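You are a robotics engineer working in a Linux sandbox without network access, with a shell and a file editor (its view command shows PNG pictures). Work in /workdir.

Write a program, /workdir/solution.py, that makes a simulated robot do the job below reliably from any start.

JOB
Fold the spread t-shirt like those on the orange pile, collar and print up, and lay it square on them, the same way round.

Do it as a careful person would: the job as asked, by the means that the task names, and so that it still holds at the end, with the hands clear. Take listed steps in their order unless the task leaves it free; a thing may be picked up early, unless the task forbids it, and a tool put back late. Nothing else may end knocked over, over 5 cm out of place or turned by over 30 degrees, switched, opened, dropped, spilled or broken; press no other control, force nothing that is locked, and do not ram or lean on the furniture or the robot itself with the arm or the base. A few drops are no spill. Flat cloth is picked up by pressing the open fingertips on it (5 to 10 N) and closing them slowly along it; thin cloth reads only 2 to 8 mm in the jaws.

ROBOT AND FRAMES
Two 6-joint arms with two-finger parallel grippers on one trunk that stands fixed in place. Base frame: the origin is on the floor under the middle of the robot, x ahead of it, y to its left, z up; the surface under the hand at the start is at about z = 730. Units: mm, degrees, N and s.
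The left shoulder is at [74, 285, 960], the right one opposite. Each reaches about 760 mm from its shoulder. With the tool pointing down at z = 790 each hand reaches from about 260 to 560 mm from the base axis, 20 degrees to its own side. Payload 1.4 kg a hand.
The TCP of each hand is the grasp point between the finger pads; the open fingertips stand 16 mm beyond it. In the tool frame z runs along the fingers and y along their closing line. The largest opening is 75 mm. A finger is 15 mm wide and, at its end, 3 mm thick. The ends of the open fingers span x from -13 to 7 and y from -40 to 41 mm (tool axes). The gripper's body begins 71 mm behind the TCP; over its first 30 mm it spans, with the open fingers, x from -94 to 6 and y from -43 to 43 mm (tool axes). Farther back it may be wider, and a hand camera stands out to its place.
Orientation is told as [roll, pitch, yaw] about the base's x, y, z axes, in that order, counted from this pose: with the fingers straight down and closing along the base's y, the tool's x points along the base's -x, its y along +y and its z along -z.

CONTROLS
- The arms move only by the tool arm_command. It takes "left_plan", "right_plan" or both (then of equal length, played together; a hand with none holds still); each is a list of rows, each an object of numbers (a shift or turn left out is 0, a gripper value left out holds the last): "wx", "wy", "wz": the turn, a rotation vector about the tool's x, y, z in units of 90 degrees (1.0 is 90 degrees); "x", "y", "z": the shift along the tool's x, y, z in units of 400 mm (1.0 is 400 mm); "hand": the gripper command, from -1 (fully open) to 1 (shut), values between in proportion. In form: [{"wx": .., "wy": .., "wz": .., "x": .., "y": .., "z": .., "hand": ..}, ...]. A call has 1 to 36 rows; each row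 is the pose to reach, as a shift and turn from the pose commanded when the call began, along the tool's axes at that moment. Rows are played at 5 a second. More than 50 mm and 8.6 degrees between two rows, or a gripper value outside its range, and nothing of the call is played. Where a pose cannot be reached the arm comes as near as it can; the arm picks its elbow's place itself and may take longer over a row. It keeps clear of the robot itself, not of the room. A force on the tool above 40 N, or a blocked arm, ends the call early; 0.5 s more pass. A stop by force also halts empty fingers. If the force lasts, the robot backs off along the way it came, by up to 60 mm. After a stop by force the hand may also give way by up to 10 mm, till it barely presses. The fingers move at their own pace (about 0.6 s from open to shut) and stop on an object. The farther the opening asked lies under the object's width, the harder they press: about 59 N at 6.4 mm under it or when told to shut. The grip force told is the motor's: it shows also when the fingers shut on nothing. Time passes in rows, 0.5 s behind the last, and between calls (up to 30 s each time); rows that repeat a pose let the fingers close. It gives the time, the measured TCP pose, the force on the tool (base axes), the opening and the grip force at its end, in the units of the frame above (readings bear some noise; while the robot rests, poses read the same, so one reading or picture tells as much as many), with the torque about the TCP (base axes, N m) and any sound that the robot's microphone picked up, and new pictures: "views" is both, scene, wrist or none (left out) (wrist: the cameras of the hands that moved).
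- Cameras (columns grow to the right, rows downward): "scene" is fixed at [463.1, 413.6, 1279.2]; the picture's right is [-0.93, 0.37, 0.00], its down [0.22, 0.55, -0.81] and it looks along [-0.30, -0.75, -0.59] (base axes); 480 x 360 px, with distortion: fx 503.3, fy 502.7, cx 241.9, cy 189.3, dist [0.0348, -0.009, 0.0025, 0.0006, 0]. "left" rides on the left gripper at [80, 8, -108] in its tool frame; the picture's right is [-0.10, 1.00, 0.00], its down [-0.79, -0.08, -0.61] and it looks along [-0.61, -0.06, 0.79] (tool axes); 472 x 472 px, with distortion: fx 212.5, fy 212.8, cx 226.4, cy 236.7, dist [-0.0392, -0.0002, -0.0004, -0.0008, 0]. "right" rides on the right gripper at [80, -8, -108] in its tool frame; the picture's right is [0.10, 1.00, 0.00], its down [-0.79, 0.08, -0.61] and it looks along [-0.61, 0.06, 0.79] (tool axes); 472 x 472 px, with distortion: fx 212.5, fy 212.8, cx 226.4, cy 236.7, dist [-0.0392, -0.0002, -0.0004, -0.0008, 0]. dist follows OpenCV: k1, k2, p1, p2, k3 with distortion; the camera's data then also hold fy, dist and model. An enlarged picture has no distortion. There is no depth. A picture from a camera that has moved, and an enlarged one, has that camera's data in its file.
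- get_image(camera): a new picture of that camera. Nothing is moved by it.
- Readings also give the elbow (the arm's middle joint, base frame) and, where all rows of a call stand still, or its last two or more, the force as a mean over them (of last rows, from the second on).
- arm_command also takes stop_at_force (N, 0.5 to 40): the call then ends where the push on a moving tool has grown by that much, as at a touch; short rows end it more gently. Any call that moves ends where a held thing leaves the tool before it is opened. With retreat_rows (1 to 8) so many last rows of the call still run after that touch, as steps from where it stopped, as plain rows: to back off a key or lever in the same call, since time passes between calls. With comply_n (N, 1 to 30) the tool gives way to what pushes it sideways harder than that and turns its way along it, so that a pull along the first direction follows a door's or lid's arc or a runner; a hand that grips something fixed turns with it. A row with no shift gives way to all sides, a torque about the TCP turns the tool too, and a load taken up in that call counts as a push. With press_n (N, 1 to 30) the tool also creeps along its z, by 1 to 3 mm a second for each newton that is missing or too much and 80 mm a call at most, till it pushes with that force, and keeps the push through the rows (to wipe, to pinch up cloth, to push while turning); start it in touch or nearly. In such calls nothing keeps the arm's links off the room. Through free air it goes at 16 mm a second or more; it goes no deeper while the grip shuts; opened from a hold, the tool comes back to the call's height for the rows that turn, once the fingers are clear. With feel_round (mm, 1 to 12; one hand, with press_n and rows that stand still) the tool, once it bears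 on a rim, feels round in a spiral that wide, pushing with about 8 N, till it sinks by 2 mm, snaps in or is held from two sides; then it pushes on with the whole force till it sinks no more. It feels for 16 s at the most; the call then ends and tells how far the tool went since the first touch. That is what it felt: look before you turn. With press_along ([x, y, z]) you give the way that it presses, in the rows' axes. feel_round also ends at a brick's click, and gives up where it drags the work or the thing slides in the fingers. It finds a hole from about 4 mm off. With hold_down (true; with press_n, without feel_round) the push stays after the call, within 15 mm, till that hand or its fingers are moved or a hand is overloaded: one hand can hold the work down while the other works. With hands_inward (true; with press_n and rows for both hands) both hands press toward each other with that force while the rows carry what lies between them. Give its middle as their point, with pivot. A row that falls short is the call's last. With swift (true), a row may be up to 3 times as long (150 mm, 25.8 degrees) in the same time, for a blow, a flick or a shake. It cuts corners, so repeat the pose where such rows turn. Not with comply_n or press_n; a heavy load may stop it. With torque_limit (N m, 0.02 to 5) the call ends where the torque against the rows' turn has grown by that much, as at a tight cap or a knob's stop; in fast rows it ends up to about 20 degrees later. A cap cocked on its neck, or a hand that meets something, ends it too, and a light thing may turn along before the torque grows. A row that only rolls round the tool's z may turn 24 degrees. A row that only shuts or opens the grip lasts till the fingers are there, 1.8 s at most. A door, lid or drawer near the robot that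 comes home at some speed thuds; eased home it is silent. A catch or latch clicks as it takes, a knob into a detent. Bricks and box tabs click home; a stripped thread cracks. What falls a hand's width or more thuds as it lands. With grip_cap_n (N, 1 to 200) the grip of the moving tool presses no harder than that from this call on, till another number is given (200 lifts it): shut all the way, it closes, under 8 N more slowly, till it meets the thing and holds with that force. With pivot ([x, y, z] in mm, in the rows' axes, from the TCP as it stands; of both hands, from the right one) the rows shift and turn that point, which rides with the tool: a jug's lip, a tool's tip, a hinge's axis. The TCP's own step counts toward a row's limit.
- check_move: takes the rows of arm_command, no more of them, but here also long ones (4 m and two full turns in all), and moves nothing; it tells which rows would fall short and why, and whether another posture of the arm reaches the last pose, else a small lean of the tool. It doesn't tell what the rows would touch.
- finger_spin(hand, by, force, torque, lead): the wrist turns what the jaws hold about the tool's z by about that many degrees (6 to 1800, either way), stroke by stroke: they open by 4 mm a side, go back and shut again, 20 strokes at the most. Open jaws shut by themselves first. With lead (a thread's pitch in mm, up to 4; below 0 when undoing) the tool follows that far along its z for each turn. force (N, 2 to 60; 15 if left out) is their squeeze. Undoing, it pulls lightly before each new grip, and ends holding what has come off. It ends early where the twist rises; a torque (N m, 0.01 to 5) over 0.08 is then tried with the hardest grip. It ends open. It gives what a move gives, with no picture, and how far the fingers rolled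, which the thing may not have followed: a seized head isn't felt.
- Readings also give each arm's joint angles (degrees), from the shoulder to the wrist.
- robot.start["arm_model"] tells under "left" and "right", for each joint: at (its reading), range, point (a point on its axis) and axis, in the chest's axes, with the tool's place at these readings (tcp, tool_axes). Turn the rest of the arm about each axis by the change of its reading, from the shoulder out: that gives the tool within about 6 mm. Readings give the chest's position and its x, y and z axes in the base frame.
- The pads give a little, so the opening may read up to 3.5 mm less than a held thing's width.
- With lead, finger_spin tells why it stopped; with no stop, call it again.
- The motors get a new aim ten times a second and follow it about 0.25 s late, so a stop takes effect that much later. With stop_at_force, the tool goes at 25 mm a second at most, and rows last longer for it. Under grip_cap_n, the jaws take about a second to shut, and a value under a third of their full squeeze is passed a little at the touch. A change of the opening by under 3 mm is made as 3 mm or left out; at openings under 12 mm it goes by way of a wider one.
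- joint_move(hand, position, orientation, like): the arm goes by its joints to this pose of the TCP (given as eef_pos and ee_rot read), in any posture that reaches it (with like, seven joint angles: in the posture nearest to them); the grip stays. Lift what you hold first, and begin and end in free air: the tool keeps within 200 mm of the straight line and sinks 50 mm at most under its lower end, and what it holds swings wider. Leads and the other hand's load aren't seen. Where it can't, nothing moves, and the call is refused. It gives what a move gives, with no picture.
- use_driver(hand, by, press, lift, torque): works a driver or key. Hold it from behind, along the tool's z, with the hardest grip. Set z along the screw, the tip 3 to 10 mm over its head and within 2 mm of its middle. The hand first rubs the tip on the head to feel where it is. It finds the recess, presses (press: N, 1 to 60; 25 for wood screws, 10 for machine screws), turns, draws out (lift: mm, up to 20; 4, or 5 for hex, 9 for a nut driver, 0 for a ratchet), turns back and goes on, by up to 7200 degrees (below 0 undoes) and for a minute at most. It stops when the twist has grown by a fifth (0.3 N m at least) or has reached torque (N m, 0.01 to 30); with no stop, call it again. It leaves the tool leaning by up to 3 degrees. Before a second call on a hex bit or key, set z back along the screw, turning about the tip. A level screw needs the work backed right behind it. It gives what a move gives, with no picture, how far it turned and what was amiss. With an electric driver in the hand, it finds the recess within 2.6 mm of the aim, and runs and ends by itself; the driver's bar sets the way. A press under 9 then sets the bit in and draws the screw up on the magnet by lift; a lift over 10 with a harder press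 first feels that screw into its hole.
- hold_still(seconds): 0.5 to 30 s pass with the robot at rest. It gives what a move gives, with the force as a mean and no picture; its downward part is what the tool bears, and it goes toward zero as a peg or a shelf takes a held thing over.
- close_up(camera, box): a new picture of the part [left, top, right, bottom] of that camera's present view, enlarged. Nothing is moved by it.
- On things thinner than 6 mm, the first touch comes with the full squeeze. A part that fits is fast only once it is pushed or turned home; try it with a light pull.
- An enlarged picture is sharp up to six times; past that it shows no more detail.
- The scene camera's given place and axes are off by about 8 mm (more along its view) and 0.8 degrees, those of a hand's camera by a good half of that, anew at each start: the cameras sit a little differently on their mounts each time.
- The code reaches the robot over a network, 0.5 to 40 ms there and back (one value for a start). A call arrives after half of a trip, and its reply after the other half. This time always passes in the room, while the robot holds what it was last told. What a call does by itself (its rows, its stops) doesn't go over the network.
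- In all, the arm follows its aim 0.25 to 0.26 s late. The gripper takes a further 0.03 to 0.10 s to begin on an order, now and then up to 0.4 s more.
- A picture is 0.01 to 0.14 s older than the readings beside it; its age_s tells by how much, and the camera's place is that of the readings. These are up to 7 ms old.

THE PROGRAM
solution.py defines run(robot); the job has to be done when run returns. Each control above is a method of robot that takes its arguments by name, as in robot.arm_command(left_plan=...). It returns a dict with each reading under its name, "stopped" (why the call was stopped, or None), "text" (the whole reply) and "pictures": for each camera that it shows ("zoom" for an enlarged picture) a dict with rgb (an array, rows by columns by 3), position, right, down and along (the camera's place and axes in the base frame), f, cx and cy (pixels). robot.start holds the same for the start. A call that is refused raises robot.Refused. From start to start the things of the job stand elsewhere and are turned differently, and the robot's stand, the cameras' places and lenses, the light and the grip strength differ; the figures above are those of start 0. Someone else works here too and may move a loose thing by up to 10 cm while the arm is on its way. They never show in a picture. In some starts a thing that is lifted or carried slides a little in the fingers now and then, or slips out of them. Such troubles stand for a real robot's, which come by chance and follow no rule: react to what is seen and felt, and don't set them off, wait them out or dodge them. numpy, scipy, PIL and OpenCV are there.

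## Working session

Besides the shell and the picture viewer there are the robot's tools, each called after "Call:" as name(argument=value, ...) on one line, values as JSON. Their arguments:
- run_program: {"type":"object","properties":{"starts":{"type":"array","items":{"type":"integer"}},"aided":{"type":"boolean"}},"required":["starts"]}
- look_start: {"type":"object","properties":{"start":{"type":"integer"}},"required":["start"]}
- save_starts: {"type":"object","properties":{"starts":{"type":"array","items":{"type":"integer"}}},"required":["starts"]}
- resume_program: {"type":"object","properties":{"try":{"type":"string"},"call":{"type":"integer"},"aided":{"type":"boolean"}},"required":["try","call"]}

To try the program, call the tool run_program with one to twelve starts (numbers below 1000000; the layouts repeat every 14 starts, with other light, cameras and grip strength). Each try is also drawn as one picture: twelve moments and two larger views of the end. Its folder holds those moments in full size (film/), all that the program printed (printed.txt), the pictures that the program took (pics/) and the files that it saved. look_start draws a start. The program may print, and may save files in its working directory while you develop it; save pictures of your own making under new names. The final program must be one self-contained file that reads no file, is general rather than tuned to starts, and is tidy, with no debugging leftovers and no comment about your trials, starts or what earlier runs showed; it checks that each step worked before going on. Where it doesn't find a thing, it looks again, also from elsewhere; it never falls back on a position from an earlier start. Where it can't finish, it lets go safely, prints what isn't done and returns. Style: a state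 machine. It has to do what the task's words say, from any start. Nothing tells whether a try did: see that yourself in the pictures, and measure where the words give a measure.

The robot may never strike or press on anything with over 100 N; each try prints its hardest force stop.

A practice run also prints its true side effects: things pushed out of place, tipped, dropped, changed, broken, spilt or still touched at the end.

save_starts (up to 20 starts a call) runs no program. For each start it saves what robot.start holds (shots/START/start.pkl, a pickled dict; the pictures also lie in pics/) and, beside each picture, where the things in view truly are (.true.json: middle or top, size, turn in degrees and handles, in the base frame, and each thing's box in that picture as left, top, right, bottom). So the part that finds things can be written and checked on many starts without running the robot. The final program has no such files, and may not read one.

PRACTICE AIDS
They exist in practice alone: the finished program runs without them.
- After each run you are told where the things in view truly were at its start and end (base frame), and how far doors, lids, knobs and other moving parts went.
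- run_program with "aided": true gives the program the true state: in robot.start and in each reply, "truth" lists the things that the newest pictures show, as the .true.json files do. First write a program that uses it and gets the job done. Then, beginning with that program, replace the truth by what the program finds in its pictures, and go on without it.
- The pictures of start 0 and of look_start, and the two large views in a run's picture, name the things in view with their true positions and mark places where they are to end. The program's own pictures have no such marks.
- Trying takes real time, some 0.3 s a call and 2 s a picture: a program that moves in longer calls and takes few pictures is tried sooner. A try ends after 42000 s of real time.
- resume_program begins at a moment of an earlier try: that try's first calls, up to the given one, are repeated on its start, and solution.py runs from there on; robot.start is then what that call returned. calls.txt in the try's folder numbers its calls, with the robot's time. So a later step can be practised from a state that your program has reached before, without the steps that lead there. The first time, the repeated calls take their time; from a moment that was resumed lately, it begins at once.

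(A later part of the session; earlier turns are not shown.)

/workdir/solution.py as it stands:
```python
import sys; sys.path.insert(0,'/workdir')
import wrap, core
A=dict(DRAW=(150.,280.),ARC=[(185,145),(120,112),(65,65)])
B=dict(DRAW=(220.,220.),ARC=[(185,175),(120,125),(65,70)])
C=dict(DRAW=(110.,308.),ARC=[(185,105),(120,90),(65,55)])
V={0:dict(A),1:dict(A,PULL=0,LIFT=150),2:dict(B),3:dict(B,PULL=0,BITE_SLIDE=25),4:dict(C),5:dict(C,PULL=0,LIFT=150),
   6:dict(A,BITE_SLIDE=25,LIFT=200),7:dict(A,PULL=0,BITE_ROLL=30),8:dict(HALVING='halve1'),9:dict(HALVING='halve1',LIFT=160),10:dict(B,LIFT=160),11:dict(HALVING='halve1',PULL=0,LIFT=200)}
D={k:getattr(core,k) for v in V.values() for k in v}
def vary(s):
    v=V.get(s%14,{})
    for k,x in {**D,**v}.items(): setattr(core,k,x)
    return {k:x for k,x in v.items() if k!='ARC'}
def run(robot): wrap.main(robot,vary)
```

View /workdir/tmp/a.png

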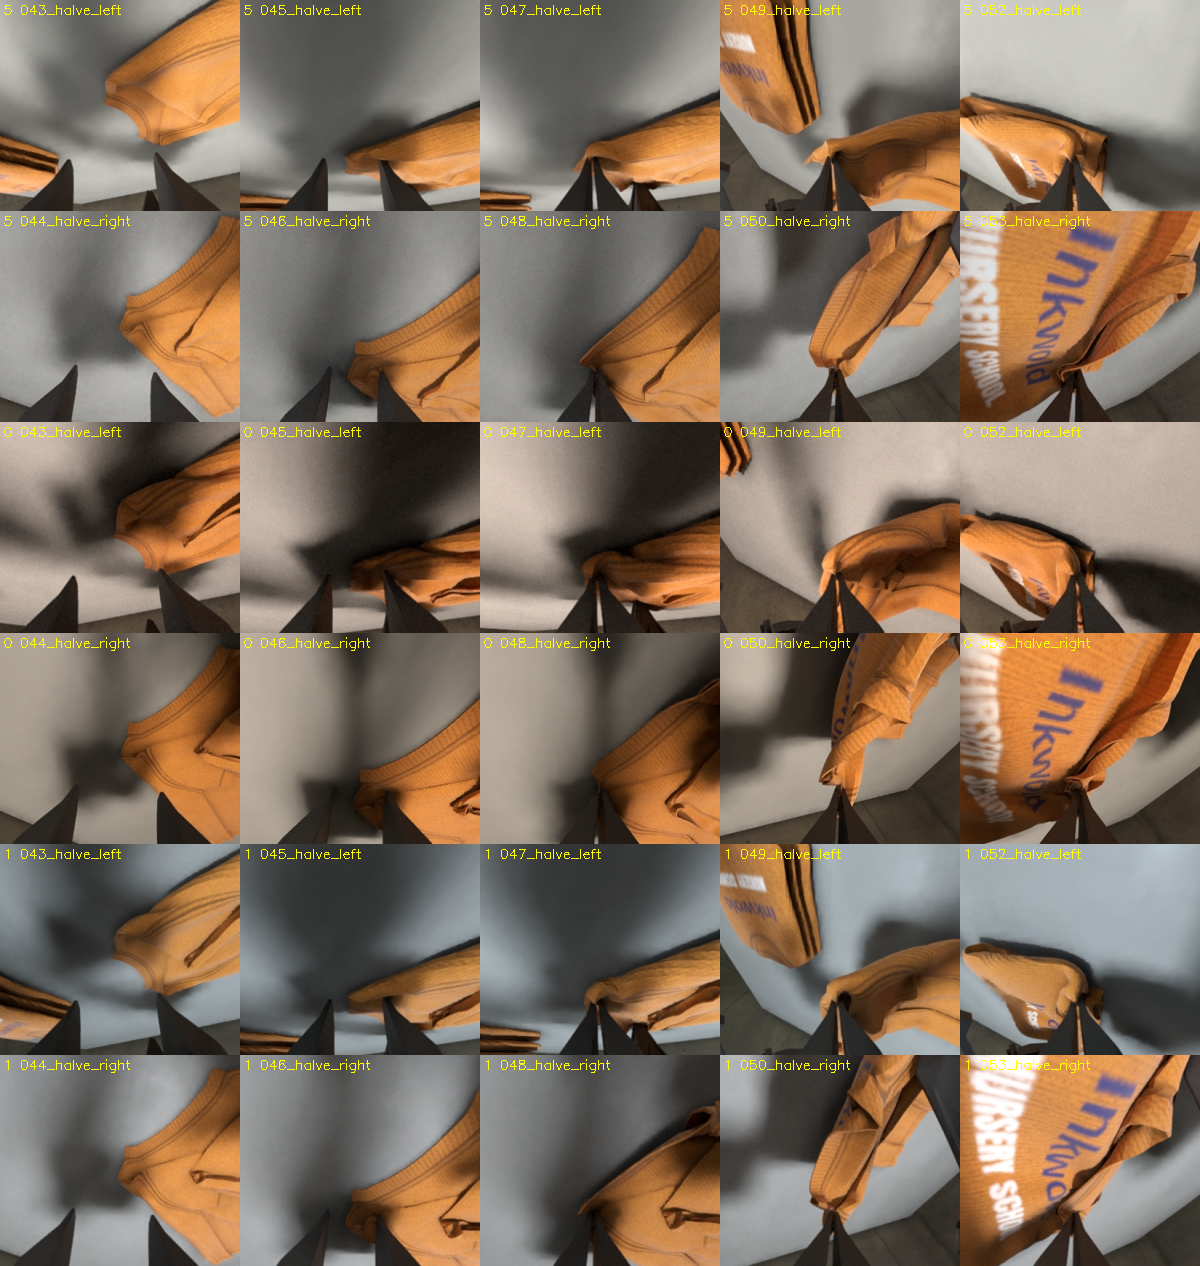

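```bash
cd /workdir; sed -n '/> bundle/,$p' runs/011_start2/log.txt | cut -c1-250 | head -20; tail -3 runs/011_start2/calls.txt | cut -c1-300; for s in 3 6 7; do sed -n '/> bundle/,/> bite/p' runs/011_start$s/log.txt | grep -v " T "| cut -c1-150; done
```

```text
  > bundle [462.5 131.3 -84.4 202.7 243.8 742.7] [0.6 0.7 0.7]
  #110 t116.3 r1903 l tip[317,429,973] err[2,-1,-1] told[-7,-1,4] F[3,2,1] op 75.0/0 
  #111 t118.5 r1907 r tip[475,-62,795] err[-6,-5,-4] told[0,8,-6] F[1,0,0] op 74.5/0 
  #112 t119.2 r1908 r tip[482,-58,782] err[1,-1,2] told[-7,4,-12] F[1,0,1] op 74.5/0 
  #113 t119.9 r1910 r tip[481,-57,768] err[0,-1,1] told[-7,4,-12] F[1,0,1] op 74.5/0 
  #114 t121.0 r1912 r tip[481,-57,760] err[0,0,5] told[-11,-1,-23] F[2,-2,4] op 74.4/0 
  #116 t122.2 r1916 r tip[482,-41,759] err[1,17,5] told[-16,17,-23] F[-4,-7,8] op 74.5/0 
  #117 t123.0 r1928 r tip[479,-30,757] err[-2,27,2] told[-10,-22,-44] F[2,1,0] op 59.5/0 STOP stopped in row 2 (right hand): the force on the tool passed its limit at 40 N (the readings are from after the stop); the commanded pose is now the measured
Traceback (most recent call last):
  File "/workdir/wrap.py", line 56, in main
    state=job.step(state) if hasattr(job,'step') else getattr(job,state)()
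                                                      ~~~~~~~~~~~~~~~~~~^^
  File "/workdir/core.py", line 930, in carry
    self.hands.send({"right": [(arm.told[0] - across * k, arm.told[1]) for k in shares]}, {"right": OPEN * (1 - shares)})
    ~~~~~~~~~~~~~~~^^^^^^^^^^^^^^^^^^^^^^^^^^^^^^^^^^^^^^^^^^^^^^^^^^^^^^^^^^^^^^^^^^^^^^^^^^^^^^^^^^^^^^^^^^^^^^^^^^^^^^
  File "/workdir/core.py", line 553, in send
    raise Interrupted(reply["stopped"])
core.Interrupted: stopped in row 2 (right hand): the force on the tool passed its limit at 40 N (the readings are from after the stop); the commanded pose is now the measured one

115 121.0 s get_image
116 122.2 s arm_command
117 123.0 s arm_command
  > bundle [466.1 115.7 -87.7 190.2 196.7 743.2] [0.6 0.7 0.7]
  #112 t115.0 r1939 l tip[318,429,974] err[3,-1,0] told[-8,-2,2] F[2,3,1] op 74.9/0 
  #113 t117.2 r1943 r tip[463,-66,794] err[-10,-6,-6] told[5,8,-4] F[0,-1,0] op 74.9/0 
  #114 t117.9 r1944 r tip[473,-62,784] err[0,-1,4] told[-1,5,-10] F[0,-1,1] op 74.9/0 
  #115 t118.6 r1946 r tip[473,-62,770] err[0,-1,3] told[2,6,-7] F[-3,-1,1] op 74.9/0 
  #116 t119.7 r1948 r tip[471,-62,754] err[-2,-1,-1] told[0,2,-12] F[-6,-2,5] op 74.5/0 
  #118 t121.0 r1959 r tip[473,-43,754] err[-1,18,-1] told[-2,8,-12] F[-5,-4,4] op 74.9/0 
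  #119 t123.0 r2012 r tip[475,-57,737] err[2,3,-18] told[-4,-6,-18] F[-1,0,2] op 3.5/54 
  #120 t123.7 r2031 r tip[475,-57,737] err[2,3,-18] told[-4,-6,-18] F[-2,0,3] op 3.5/53 
  > bite 172.96 2.08
  > bundle [454.  121.8 -78.4 182.8 174.2 742.1] [0.8 0.8 0.7]
  #123 t128.3 r1968 l tip[313,429,977] err[-1,-1,2] told[-4,-1,-1] F[3,2,1] op 74.7/0 
  #124 t130.5 r1972 r tip[485,-47,799] err[-3,-3,-1] told[-1,5,-11] F[1,0,0] op 75.0/0 
  #125 t131.2 r1974 r tip[489,-43,783] err[1,1,3] told[-6,3,-14] F[1,0,2] op 75.0/0 
  #126 t131.9 r1975 r tip[490,-43,770] err[2,1,3] told[-7,1,-14] F[1,-1,2] op 75.0/0 
  #127 t133.1 r1978 r tip[486,-44,752] err[-2,0,-3] told[-7,-2,-17] F[-1,-1,4] op 75.0/0 
  #129 t134.2 r1982 r tip[486,-41,752] err[-2,4,-3] told[-12,19,-17] F[3,-7,8] op 75.0/0 
  #130 t136.0 r2020 r tip[480,-38,733] err[-8,5,-22] told[-1,-11,-22] F[-8,0,5] op 4.0/60 
  #131 t136.7 r2038 r tip[480,-39,733] err[-7,5,-22] told[-1,-11,-22] F[-8,0,4] op 4.0/60 
  > bite 162.33 -6.55
  > bundle [490.  120.2 -97.4 192.  187.8 742.6] [0.8 0.9 0.8]
  #112 t128.7 r2174 l tip[317,429,975] err[2,-1,0] told[-7,-1,2] F[2,2,2] op 74.9/0 
  #113 t130.8 r2179 r tip[460,-58,789] err[-7,-5,-5] told[2,7,-7] F[1,0,1] op 74.9/0 
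  #114 t131.6 r2181 r tip[467,-55,775] err[-1,-2,1] told[-5,4,-12] F[0,0,1] op 74.9/0 
  #115 t132.3 r2183 r tip[467,-54,762] err[-1,-1,0] told[-6,3,-11] F[0,0,2] op 74.9/0 
  #116 t133.3 r2192 r tip[465,-55,748] err[-2,-2,-2] told[-9,0,-15] F[0,-2,6] op 74.5/0 
  #118 t134.5 r2211 r tip[467,-34,747] err[0,20,-3] told[-7,14,-14] F[-4,-7,8] op 74.9/1 
  #119 t136.5 r2276 r tip[465,-38,734] err[-2,14,-15] told[-10,-13,-20] F[1,0,4] op 7.2/14 
  #120 t137.2 r2306 r tip[465,-38,734] err[-2,14,-15] told[-10,-13,-20] F[1,0,4] op 7.2/14 
  > bite 160.42 -4.14
```

View /workdir/runs/011_start2/film.png

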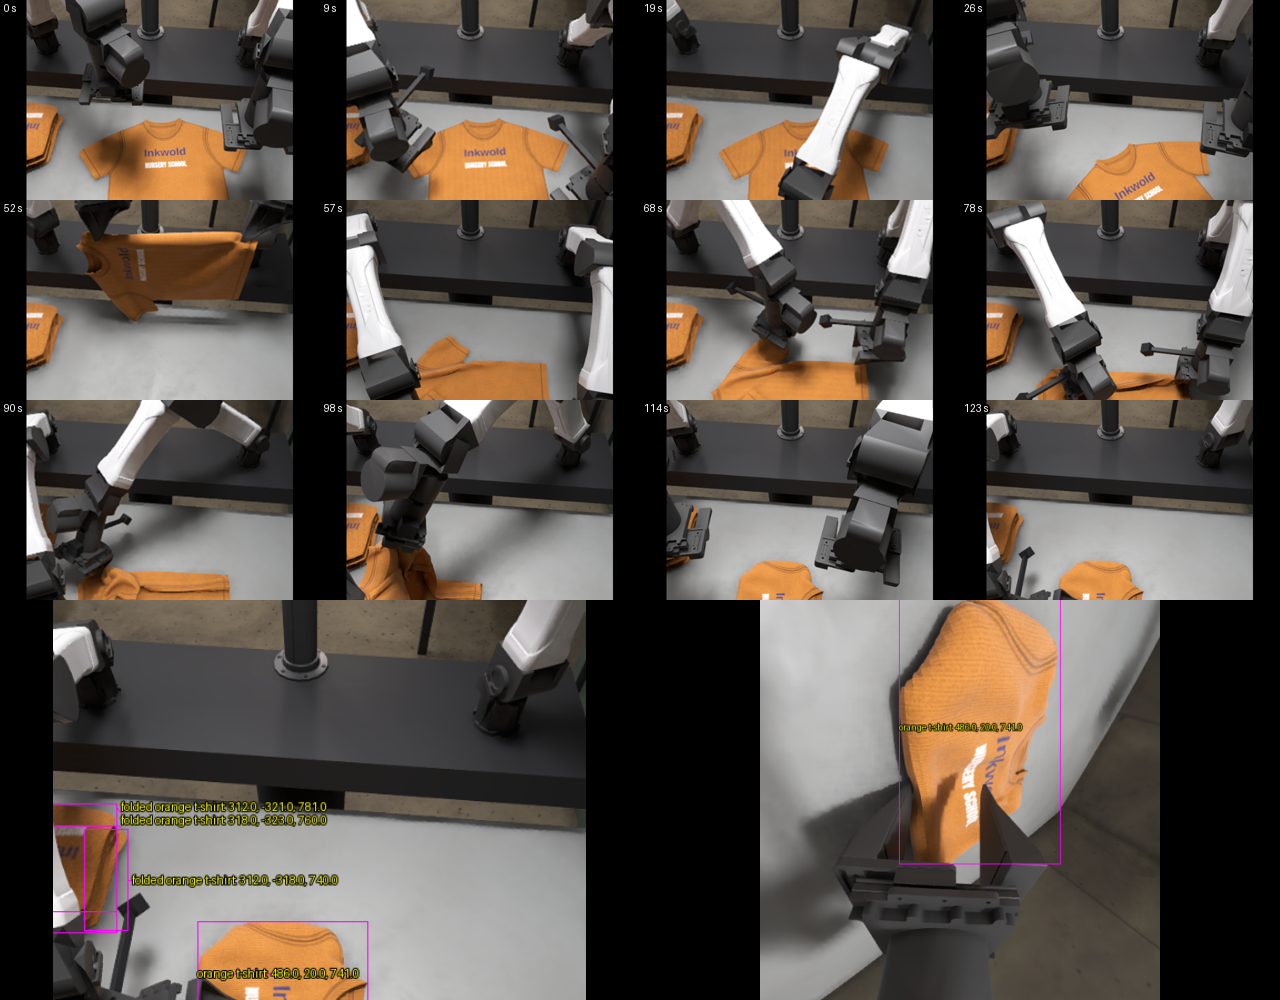

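```bash
cd /workdir && wc -l p*.py wrap.py mock.py show.py stage.py solution.py
```

```text
   85 p1_head.py
  162 p2_arm.py
  242 p3_vision.py
  101 p4_motion.py
  396 p5_job.py
   60 per.py
   59 wrap.py
   64 mock.py
   33 show.py
   22 stage.py
   13 solution.py
 1237 total
```

```bash
cd /workdir && cat p1_head.py p2_arm.py p3_vision.py
```

```text
"""Fold a spread t-shirt and lay it on the pile of folded ones.

The shirt lies print up.  The steps, each checked in the hand cameras' pictures:

  survey   find the shirt and the pile; calibrate both arms on the shirt's outline
  shift    slide the shirt under a fingertip until both hands can reach one fold line
  flip     lift it by that line and lay it down crosswise, print down, that side folded in
  side     fold the other side in
  halve    fold the hem up to the shoulders
  carry    lift it by that fold and lay it on the pile, print up
  inspect  compare it with the pile, and set it right if need be

Units are mm and degrees.  On the shirt, u runs from the collar to the hem and v across.
"""
from collections import namedtuple

import cv2
import numpy as np
from scipy.spatial.transform import Rotation

SIDES = ("left", "right")
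UP = np.array([0.0, 0.0, 1.0])
TABLE = 730.0
CLOTH = TABLE + 3.0

# Half of the garment's pattern as (u, v), from the back of the neck round to the hem.
PATTERN = np.array([(15, 0), (10.6, 32.6), (0, 50.2), (11, 61.3), (48.7, 151), (89.3, 224),
                    (103.7, 238), (184.7, 187), (165.8, 149), (400, 148)])
LENGTH, HALF_BODY = PATTERN[-1]


class Trouble(Exception):
    """A step cannot be carried out."""


# ---------------------------------------------------------------- geometry

def unit(v):
    return v / np.linalg.norm(v)


def cross(a, b):
    return np.array([a[1] * b[2] - a[2] * b[1], a[2] * b[0] - a[0] * b[2], a[0] * b[1] - a[1] * b[0]])


def wrap(degrees):
    return (degrees + 180.0) % 360.0 - 180.0


def heading(degrees):
    return np.array([np.cos(np.radians(degrees)), np.sin(np.radians(degrees))])


def bearing(v):
    return np.degrees(np.arctan2(v[1], v[0]))


def turn(vector):
    """Rotation matrix of a rotation vector in degrees."""
    return cv2.Rodrigues(np.radians(np.asarray(vector, float)))[0]


def turn_of(matrix):
    return Rotation.from_matrix(matrix).as_rotvec(degrees=True)


def tool(yaw, tilt=0.0, roll=0.0):
    """Tool axes: fingers down, rolled about the finger's width, tilted about the closing line, yawed."""
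    return turn([0, 0, yaw]) @ turn([0, -tilt, 0]) @ turn([roll, 0, 0]) @ np.diag([-1.0, 1.0, -1.0])


def at(xy, z):
    return np.array([xy[0], xy[1], z], float)


def place(pose, uv):
    """Base-frame xy of points given in the frame (x, y, direction of u)."""
    c, s = heading(pose[2])
    return np.asarray(uv, float) @ np.array([[c, s], [-s, c]]) + pose[:2]


def local(pose, xy):
    c, s = heading(pose[2])
    return (np.asarray(xy, float) - pose[:2]) @ np.array([[c, -s], [s, c]])


# ---------------------------------------------------------------- arms

JOINTS = [0, 1, 3, 4, 5, 6]
FINGERTIP = np.array([-3.0, 0.0, 16.0])
CAMERA = np.array([85.0, 0.0, -112.0])
SIGHT = unit(np.array([-0.2, 0.0, 1.0]))  # the middle of what a hand camera sees past the fingers
SHELF = np.array([(-500, -440, 0), (150, 440, 850)], float)  # the robot's own stand
FRICTION_LAG = np.array([0.3, 1.1, 0.8, 0.9, 0.75, 0.9])  # degrees by which each joint trails its command
COMPLIANCE = np.array([0.65, 0.65, 0.65, 1.7, 3.0, 3.0])  # degrees by which each joint yields to 1 N m
HAND_BALLS = np.array([(0, 0, 0, 12), (-12, 0, -40, 25), (-45, 0, -85, 50), (-45, 45, -70, 38), (-45, -45, -70, 38),
                       (-44, 0, -125, 35), (10, 0, -124, 10), (45, 0, -118, 10), (*CAMERA, 24)], float)


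class Arm:
    """One arm: closed-form kinematics, its calibration, and the pose it was last told."""

    def __init__(self, side, start):
        self.side = side
        model = start["arm_model"][side]
        chest, axes = np.array(start["chest position"]), np.array(start["chest axes"]).T
        points = np.array(model["point"])[JOINTS] @ axes.T + chest
        lines = np.array(model["axis"])[JOINTS] @ axes.T
        tcp, R = axes @ model["tcp"] + chest, axes @ np.array(model["tool_axes"]).T
        wrist = points[5] + lines[5] * ((points[4] - points[5]) @ lines[5])
        self.base = points[0]
        self.shoulder = np.linalg.norm((points[1] - points[0])[:2]), points[1][2]
        self.links = [np.linalg.norm(b - a) for a, b in zip(points[1:4], (points[2], points[3], wrist))]
        self.wrist = R.T @ (wrist - tcp)
        angles, _, own = self.posture(tcp, R)
        sign = np.sign((own * lines).sum(1))
        ends = sign[:, None] * (np.array(model["range"])[JOINTS] - np.array(model["at"])[JOINTS, None])
        self.limits = np.sort(ends, axis=1) + angles[:, None]
        self.error = np.zeros(12)  # six joint offsets, then the camera mount's turn and shift
        self.lag = np.zeros(6)
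        self.read(start)
        self.told = self.goal = self.reading

    def posture(self, p, R):
        """Joint angles, points and axes for a tool pose; out of reach, the arm is straight."""
        upper, fore, neck = self.links
        wrist, z = p + R @ self.wrist, R[:, 2]
        out = unit(at(wrist - self.base, 0))
        across = cross(UP, out)
        drop = unit(z - across * (z @ across))
        shoulder = at(self.base + out * self.shoulder[0], self.shoulder[1])
        end = wrist - neck * drop
        span = np.linalg.norm(end - shoulder)
        bend = np.arccos(np.clip((span ** 2 - upper ** 2 - fore ** 2) / (2 * upper * fore), -1, 1))
        first = (np.arctan2((end - shoulder) @ out, (end - shoulder)[2])
                 - np.arctan2(fore * np.sin(bend), upper + fore * np.cos(bend)))
        elbow = shoulder + upper * (np.sin(first) * out + np.cos(first) * UP)
        swing = cross(across, drop)
        angles = wrap(np.degrees([np.arctan2(out[1], out[0]), first, bend,
                                  np.arctan2(drop @ out, drop[2]) - first - bend,
                                  np.arctan2(cross(drop, z) @ swing, drop @ z),
                                  np.arctan2(cross(swing, R[:, 0]) @ z, swing @ R[:, 0])]))
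        return (angles, np.array([self.base, shoulder, elbow, end, wrist, wrist]),
                np.array([UP, across, across, across, swing, z]))

    @staticmethod
    def clears(p, R):
        """True if the pose keeps the hand off the robot's stand."""
        centres = p + HAND_BALLS[:, :3] @ R.T
        return bool(np.all(np.linalg.norm(centres - np.clip(centres, *SHELF), axis=1) > HAND_BALLS[:, 3] + 10))

    def reaches(self, p, R):
        """True if the pose is clear and leaves room at every joint."""
        angles = self.posture(p, R)[0]
        return bool(self.clears(p, R) and angles[2] > 30 and np.all(angles > self.limits[:, 0] + 7)
                    and np.all(angles < self.limits[:, 1] - 7))

    def leanings(self, p, R):
        axis = cross(unit(at(p - self.base, 0)), UP)
        return (turn(axis * lean) @ R for lean in sorted(range(-40, 70, 2), key=abs))

    def touching(self, tip, yaw, most=46, roll=0.0, least=-30):
        """The most upright pose with the fingertips at tip and room above it, or None."""
        for tilt in sorted(range(least, most + 1, 2), key=abs):
            R = tool(yaw, 0, roll) @ turn([0, -tilt, 0])
            p = tip - R @ FINGERTIP + UP * 10 * abs(R[2, 0])
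            if all(self.reaches(p + UP * lift, R) for lift in (-25, 0, 60)):
                return p, R
        return None

    def holding(self, tip, R):
        """The pose with the fingertips at tip, leaned from R in the arm's plane no more than it takes."""
        for leaned in self.leanings(tip, R):
            if self.reaches(tip - leaned @ FINGERTIP, leaned):
                return tip - leaned @ FINGERTIP, leaned
        raise Trouble(f"the {self.side} hand cannot reach {np.round(tip)}")

    def viewing(self, point, yaw, distance):
        """A pose from which the hand's camera has the point in plain view."""
        for R in self.leanings(point, tool(yaw)):
            p = point - R @ (SIGHT * distance + CAMERA)
            if self.reaches(p, R):
                return p, R
        raise Trouble(f"the {self.side} camera cannot be brought over {np.round(point)}")

    def balls(self, p, R):
        """Centres and radii of balls that cover the arm."""
        _, (_, shoulder, elbow, end, wrist, _), axes = self.posture(p, R)
        chain = np.vstack([np.linspace(shoulder, elbow, 5), np.linspace(elbow, end, 7), wrist, wrist + 40 * axes[4]])
        return (np.vstack([chain, p + HAND_BALLS[:, :3] @ R.T]),
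                np.r_[[42] * 5, [35] * 6, 45, 40, 40, HAND_BALLS[:, 3]])

    def twists(self, p, R, point):
        """6 x 6: the turn (degrees) of the tool and the shift of a point on it, per degree of each joint."""
        _, points, axes = self.posture(p, R)
        return np.vstack([axes.T, np.radians(np.cross(axes, point - points)).T])

    def nudged(self, p, R, joints):
        step = self.twists(p, R, p) @ joints
        return p + step[3:], turn(step[:3]) @ R

    def read(self, reply):
        R = Rotation.from_euler("xyz", reply[self.side + "_ee_rot"], degrees=True).as_matrix() @ tool(0)
        self.reading = np.array(reply[self.side + "_eef_pos"], float), R
        self.opening = reply[self.side + "_opening"]
        self.force = np.array(reply[self.side + "_force"], float)

    @property
    def pose(self):
        """Where the tool truly is."""
        return self.nudged(*self.reading, self.error[:6])

    @property
    def tip(self):
        p, R = self.pose
        return p + R @ FINGERTIP

    def resync(self):
        """Reckon the commanded pose from the reading, after a call that changed it by itself."""
        self.told = self.nudged(*self.reading, self.lag)

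    def aims(self, poses):
        """What to command for these true poses, allowing for the joints' offsets and friction."""
        before, result = self.posture(*self.pose)[0], []
        for p, R in poses:
            angles = self.posture(p, R)[0]
            self.lag = np.clip(self.lag + wrap(angles - before), -FRICTION_LAG, FRICTION_LAG)
            result.append(self.nudged(p, R, self.lag - self.error[:6]))
            before = angles
        return result

    def bearing_down(self, pose, force):
        """The command that, instead of this one, pushes the fingertips straight down with this much more force."""
        lever = np.degrees(self.twists(*self.reading, self.reading[0] + self.reading[1] @ FINGERTIP)[5]) / 1000
        return self.nudged(*pose, -COMPLIANCE * lever * force)

    def row(self, p, R):
        shift = self.told[1].T @ (p - self.told[0]) / 400
        spin = turn_of(self.told[1].T @ R) / 90
        return {key: float(value) for key, value in zip(("x", "y", "z", "wx", "wy", "wz"), (*shift, *spin))}


def gap(arms, poses):
    """The least distance between the two arms in these poses."""
    (a, ra), (b, rb) = (arms[side].balls(*poses[side]) for side in SIDES)
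    return (np.linalg.norm(a[:, None] - b, axis=2) - ra[:, None] - rb).min()


# ---------------------------------------------------------------- pictures

ARM_SPREAD = np.array([1.0, 1.0, 1.8, 2.5, 2.2, 2.2, 0.6, 0.6, 0.6, 4.0, 4.0, 4.0])
HAND_VIEW_SPREAD = np.array([0.5, 0.5, 0.4, 2.5, 2.5, 2.5])
SCENE_VIEW_SPREAD = np.array([0.7, 0.7, 0.7, 7.0, 7.0, 7.0])
FINGER_OUTLINES = ([(155, 190), (192, 190), (188, 300), (30, 310), (70, 265)],
                   [(268, 190), (305, 190), (385, 265), (420, 310), (268, 300)])
SHUT_FINGER_OUTLINE = [(185, 188), (275, 188), (360, 300), (100, 300)]


class View:
    """One picture: its orange patches, their outlines as rays, and the camera's place."""

    def __init__(self, picture, arm=None):
        self.arm = arm
        self.origin = np.array(picture["position"], float)
        self.axes = np.array([picture["right"], picture["down"], picture["along"]], float).T
        self.lens = np.array([[picture["f"], 0, picture["cx"]],
                              [0, picture.get("fy", picture["f"]), picture["cy"]], [0, 0, 1]])
        self.distortion = np.array(picture.get("dist", np.zeros(5)), float)
        self.rgb = cv2.GaussianBlur(picture["rgb"].astype(np.float32), (0, 0), 0.7)
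        self.hidden = np.zeros(self.rgb.shape[:2], np.uint8)
        self.spread = SCENE_VIEW_SPREAD
        if arm:
            self.spread = HAND_VIEW_SPREAD
            R = arm.reading[1]
            mount = np.block([[R, np.zeros((3, 3))], [np.zeros((3, 3)), R]])
            self.coupling = np.hstack([arm.twists(*arm.reading, self.origin), mount])
            self.hidden[298:] = 1
            for outline in FINGER_OUTLINES if arm.opening > 70 else [SHUT_FINGER_OUTLINE]:
                cv2.fillPoly(self.hidden, [np.array(outline)], 1)
            if 15 < arm.opening <= 70:
                cv2.fillPoly(self.hidden, [cv2.convexHull(np.vstack(FINGER_OUTLINES))], 1)
        red, green, blue = np.moveaxis(self.rgb, 2, 0)
        orange = ((red - blue) / (red + green + blue + 12) > 0.24) & (red > 1.15 * green) & (self.hidden == 0)
        orange = cv2.morphologyEx(orange.astype(np.uint8), cv2.MORPH_OPEN, np.ones((3, 3), np.uint8))
        contours = [c for c in cv2.findContours(orange, cv2.RETR_EXTERNAL, cv2.CHAIN_APPROX_NONE)[0]
                    if cv2.contourArea(c) > 200]
        self.cloth = cv2.drawContours(np.zeros_like(orange), contours, -1, 1, -1)
        self.printed = cv2.erode(self.cloth, np.ones((7, 7), np.uint8)) & (1 - orange)
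        self.edge = self.rays(np.vstack([np.zeros((0, 2))] + [self.refine(c[:, 0]) for c in contours])[::3])

    def refine(self, contour):
        """Sub-pixel points where the cloth borders on the table."""
        along = (np.roll(contour, -3, 0) - np.roll(contour, 3, 0)).astype(float)
        normal = along[:, ::-1] * [-1, 1] / (np.linalg.norm(along, axis=1)[:, None] + 1e-9)
        steps = np.arange(-4, 4.1, 0.5)
        grid = (contour[:, None] + normal[:, None] * steps[:, None]).astype(np.float32)
        profile = cv2.remap(self.rgb, grid[..., 0], grid[..., 1], cv2.INTER_LINEAR)
        inner, outer = profile[:, :3].mean(1), profile[:, -2:].mean(1)
        cast = (outer[:, 0] + 3) / (outer[:, 2] + 3)
        tint = profile[..., 0] - np.clip(cast, 0.6, 1.6)[:, None] * profile[..., 2]
        high, low = tint[:, :3].mean(1), tint[:, -2:].mean(1)
        share = np.clip((tint - low[:, None]) / np.maximum(high - low, 1)[:, None], 0, 1)
        offset = steps[0] - 0.25 + 0.5 * share.sum(1)
        fringe = cv2.dilate(np.pad(self.hidden, 1, constant_values=1), np.ones((9, 9), np.uint8))[1:-1, 1:-1]
        good = ((high - low > 15) & (cast < 1.6) & (np.abs(offset) < 2.5) & (outer.sum(1) > 0.4 * inner.sum(1))
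                & (fringe[contour[:, 1], contour[:, 0]] == 0))
        return (contour + normal * offset[:, None])[good]

    def rays(self, pixels):
        if len(pixels) == 0:
            return np.zeros((0, 3))
        flat = cv2.undistortPoints(np.asarray(pixels, float).reshape(-1, 1, 2), self.lens, self.distortion)[:, 0]
        return np.c_[flat, np.ones(len(flat))]

    def error(self):
        return self.coupling @ self.arm.error if self.arm else np.zeros(6)

    def camera(self, error=None):
        error = self.error() if error is None else error
        return self.origin + error[3:], turn(error[:3]) @ self.axes

    def ground(self, rays, z, error=None):
        """Where rays meet the level z."""
        origin, axes = self.camera(error)
        d = rays @ axes.T
        return origin[:2] + d[:, :2] * ((z - origin[2]) / np.minimum(d[:, 2:], -0.02))

    def pixels(self, xy, z):
        """Where points on the level z appear; far off the picture if they are out of view."""
        origin, axes = self.camera()
        d = (np.concatenate([xy, np.full_like(xy[..., :1], z)], axis=-1) - origin) @ axes
        flat = d[..., :2] / np.maximum(d[..., 2:], 1.0)
        r2 = (flat ** 2).sum(-1, keepdims=True)
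        k1, k2 = self.distortion[:2]
        pixel = flat * (1 + k1 * r2 + k2 * r2 ** 2) * self.lens.diagonal()[:2] + self.lens[:2, 2]
        pixel[(r2[..., 0] > 3.5) | (d[..., 2] < 1)] = -9
        return pixel.astype(np.float32)

    def sample(self, image, xy, z):
        """The image's values at a grid of points on the level z, and which of them are in sight."""
        pixel = self.pixels(xy, z)
        return tuple(cv2.remap(layer, pixel[..., 0], pixel[..., 1], cv2.INTER_NEAREST)
                     for layer in (image, 1 - self.hidden))

    def evidence(self, xy, z):
        """1 where the grid shows cloth, -1 where it shows something else, 0 where it is hidden."""
        cloth, seen = self.sample(self.cloth, xy, z)
        return (2.0 * cloth - 1) * seen

    def ignore(self, polygon, z):
        """Forget the cloth that lies within or close to a polygon."""
        rows, columns = np.nonzero(self.cloth)
        near = depth_in(polygon, self.ground(self.rays(np.c_[columns, rows]), z)) > -20
        self.cloth[rows[near], columns[near]] = 0
        self.edge = self.edge[depth_in(polygon, self.ground(self.edge, z)) <= -20]

    def border(self, point, outward, z):
        """How far beyond a point the cloth ends in this direction, or None if that is not in sight."""
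        steps = np.arange(-45, 45, 0.5)
        seen = self.evidence(grid(np.r_[point, bearing(outward)], steps, np.array([-6.0, 0.0, 6.0])), z).mean(1)
        ends = [i for i in range(10, len(steps) - 16) if seen[i - 10:i].min() > 0 and seen[i + 3:i + 16].max() < 0
                and seen[i] <= 0]
        return min(steps[ends], key=abs) if ends else None

    def ink(self, centre, z, radius=80.0):
        """The middle of the print that lies near a point, or None."""
        xy = grid(np.r_[centre, 0], *[np.arange(-radius, radius, 1.5)] * 2)
        found = (self.sample(self.printed, xy, z)[0] > 0) & (np.linalg.norm(xy - centre, axis=2) < radius)
        return xy[found].mean(0) if found.sum() > 60 else None


def depth_in(polygon, points):
    """How far inside a polygon each point lies; negative outside."""
    outline = polygon.astype(np.float32)
    return np.array([cv2.pointPolygonTest(outline, (float(x), float(y)), True) for x, y in points])


def grid(pose, us, vs):
    return place(pose, np.stack(np.meshgrid(us, vs, indexing="ij"), axis=-1))


def nearest_on(polygon, points):
    """For each point: the nearest side, the place along it, that side's normal and the distance."""
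    sides = np.roll(polygon, -1, 0) - polygon
    share = np.clip(((points[:, None] - polygon) * sides).sum(2) / ((sides ** 2).sum(1) + 1e-9), 0, 1)
    away = points[:, None] - polygon - share[..., None] * sides
    side = (away ** 2).sum(2).argmin(1)
    every = np.arange(len(points))
    away = away[every, side]
    distance = np.linalg.norm(away, axis=1)
    return side, share[every, side][:, None], away / (distance[:, None] + 1e-9), distance


def fit(shape, guess, spread, views, learn=False, rough=12.0, trust=1.0):
    """Fit shape(parameters) -> (polygon, z) to the outlines in the views.

    Each camera may be a little off (the less, the greater the trust); with learn, the arms'
    calibration is fitted too.  Returns the parameters, the calibration and each view's share
    of outline points that agree.
    """
    n = len(guess)
    arms = sorted({view.arm for view in views if view.arm and learn}, key=lambda arm: arm.side)
    column = {arm: n + 6 * len(views) + 12 * k for k, arm in enumerate(arms)}
    prior = np.concatenate([guess, np.zeros(6 * len(views) + 12 * len(arms))])
    weight = np.concatenate([spread] + [view.spread / trust for view in views] + [ARM_SPREAD] * len(arms)) ** -2.0
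    x = prior.copy()
    for arm in arms:
        x[column[arm]:column[arm] + 12] = arm.error
    for scale in np.r_[np.geomspace(rough, 1.0, 9), 1.0, 1.0]:
        polygon, z = shape(x[:n])
        moved = [shape(x[:n] + 0.01 * step) for step in np.eye(n)]
        normal_matrix, slope, agree = np.diag(weight), weight * (x - prior), []
        for k, view in enumerate(views):
            own = slice(n + 6 * k, n + 6 * k + 6)
            shared = slice(column[view.arm], column[view.arm] + 12) if view.arm in column else None
            error = x[own] + (view.coupling @ x[shared] if shared else view.error())
            points = view.ground(view.edge, z, error)
            side, share, normal, distance = nearest_on(polygon, points)
            origin = view.camera(error)[0]
            ray = np.c_[points - origin[:2], np.full(len(points), z - origin[2])]
            lean = (ray[:, :2] * normal).sum(1) / ray[:, 2]
            plane = np.c_[normal, -lean]
            per_pixel = np.linalg.norm(ray, axis=1) * np.linalg.norm(plane, axis=1) / view.lens[0, 0]
            J = np.zeros((len(points), len(x)))
            J[:, own] = np.c_[np.radians(np.cross(ray, plane)), plane]
            if shared:
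                J[:, shared] = J[:, own] @ view.coupling
            for i, (other, other_z) in enumerate(moved):
                change = (other - polygon) / 0.01
                change = change[side] * (1 - share) + change[(side + 1) % len(polygon)] * share
                J[:, i] = lean * (other_z - z) / 0.01 - (change * normal).sum(1)
            near = distance < 25 + 4 * scale
            noise = np.hypot(per_pixel, 0.8)
            w = near / (1 + (distance / noise / scale) ** 2) / (noise * max(1.5, scale)) ** 2
            normal_matrix += J.T @ (J * w[:, None])
            slope += J.T @ (w * distance)
            agree.append(np.sum(distance < 2.5 * noise) / max(near.sum(), 15))
        x -= np.linalg.solve(normal_matrix, slope)
    strain = float((weight * (x - prior) ** 2)[n:].sum())
    return x[:n], {arm: x[column[arm]:column[arm] + 12] for arm in arms}, np.array(agree), strain


def mirrored(half, other=None):
    other = half if other is None else other
    return np.vstack([half, other[:0:-1] * [1, -1]])


def folded_half(top, bottom):
    """Half the pattern with its side folded in along a line from v = top (u = 0) to v = bottom (hem)."""
    u = np.interp(top + (bottom - top) * 0.06, PATTERN[2:7, 1], PATTERN[2:7, 0])
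    return np.vstack([PATTERN[:4], [(u, top + (bottom - top) * u / LENGTH), (LENGTH, bottom)]])


def spread_shape(p):
    return place(p, mirrored(PATTERN)), CLOTH


def flipped_shape(p):
    """The shirt with the side at negative v folded in."""
    return place(p, mirrored(PATTERN, folded_half(p[3], p[4]))), CLOTH + 1


def strip_shape(p):
    return place(p, mirrored(folded_half(p[5], p[6]), folded_half(p[3], p[4]))), CLOTH + 4


def folded_shape(p):
    """A shirt folded in two: its pose, then its length, its width and the height of its outline."""
    half = np.vstack([folded_half(p[4] / 2, p[4] / 2)[:-1], (p[3], p[4] / 2)])
    return place(p, mirrored(half)), p[5]


def search(views, outline, z, angles, cell=8.0):
    """The pose at which an outline best covers the cloth in the views, and how well (1 at best)."""
    xs, ys = np.arange(0, 950, cell), np.arange(-850, 850, cell)
    seen = sum(view.evidence(grid(np.zeros(3), xs, ys), z) for view in views)
    seen = np.clip(seen, -1, 1).astype(np.float32)
    centre, size, best = outline.mean(0), int(340 / cell), (-np.inf, None)
    for angle in angles:
        corners = place(np.array([0, 0, angle]), outline - centre) / cell + size
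        inside = cv2.fillPoly(np.zeros((2 * size + 1,) * 2, np.uint8), [np.round(corners[:, ::-1]).astype(np.int32)], 1)
        ring = cv2.dilate(inside, np.ones((9, 9), np.uint8)) - inside
        kernel = inside.astype(np.float32) - ring
        score = cv2.filter2D(seen, -1, kernel / np.abs(kernel).sum(), borderType=cv2.BORDER_CONSTANT)
        i, j = np.unravel_index(score.argmax(), score.shape)
        if score[i, j] > best[0]:
            best = score[i, j], np.r_[place(np.array([xs[i], ys[j], angle]), -centre), angle]
    return best[1], best[0]
```

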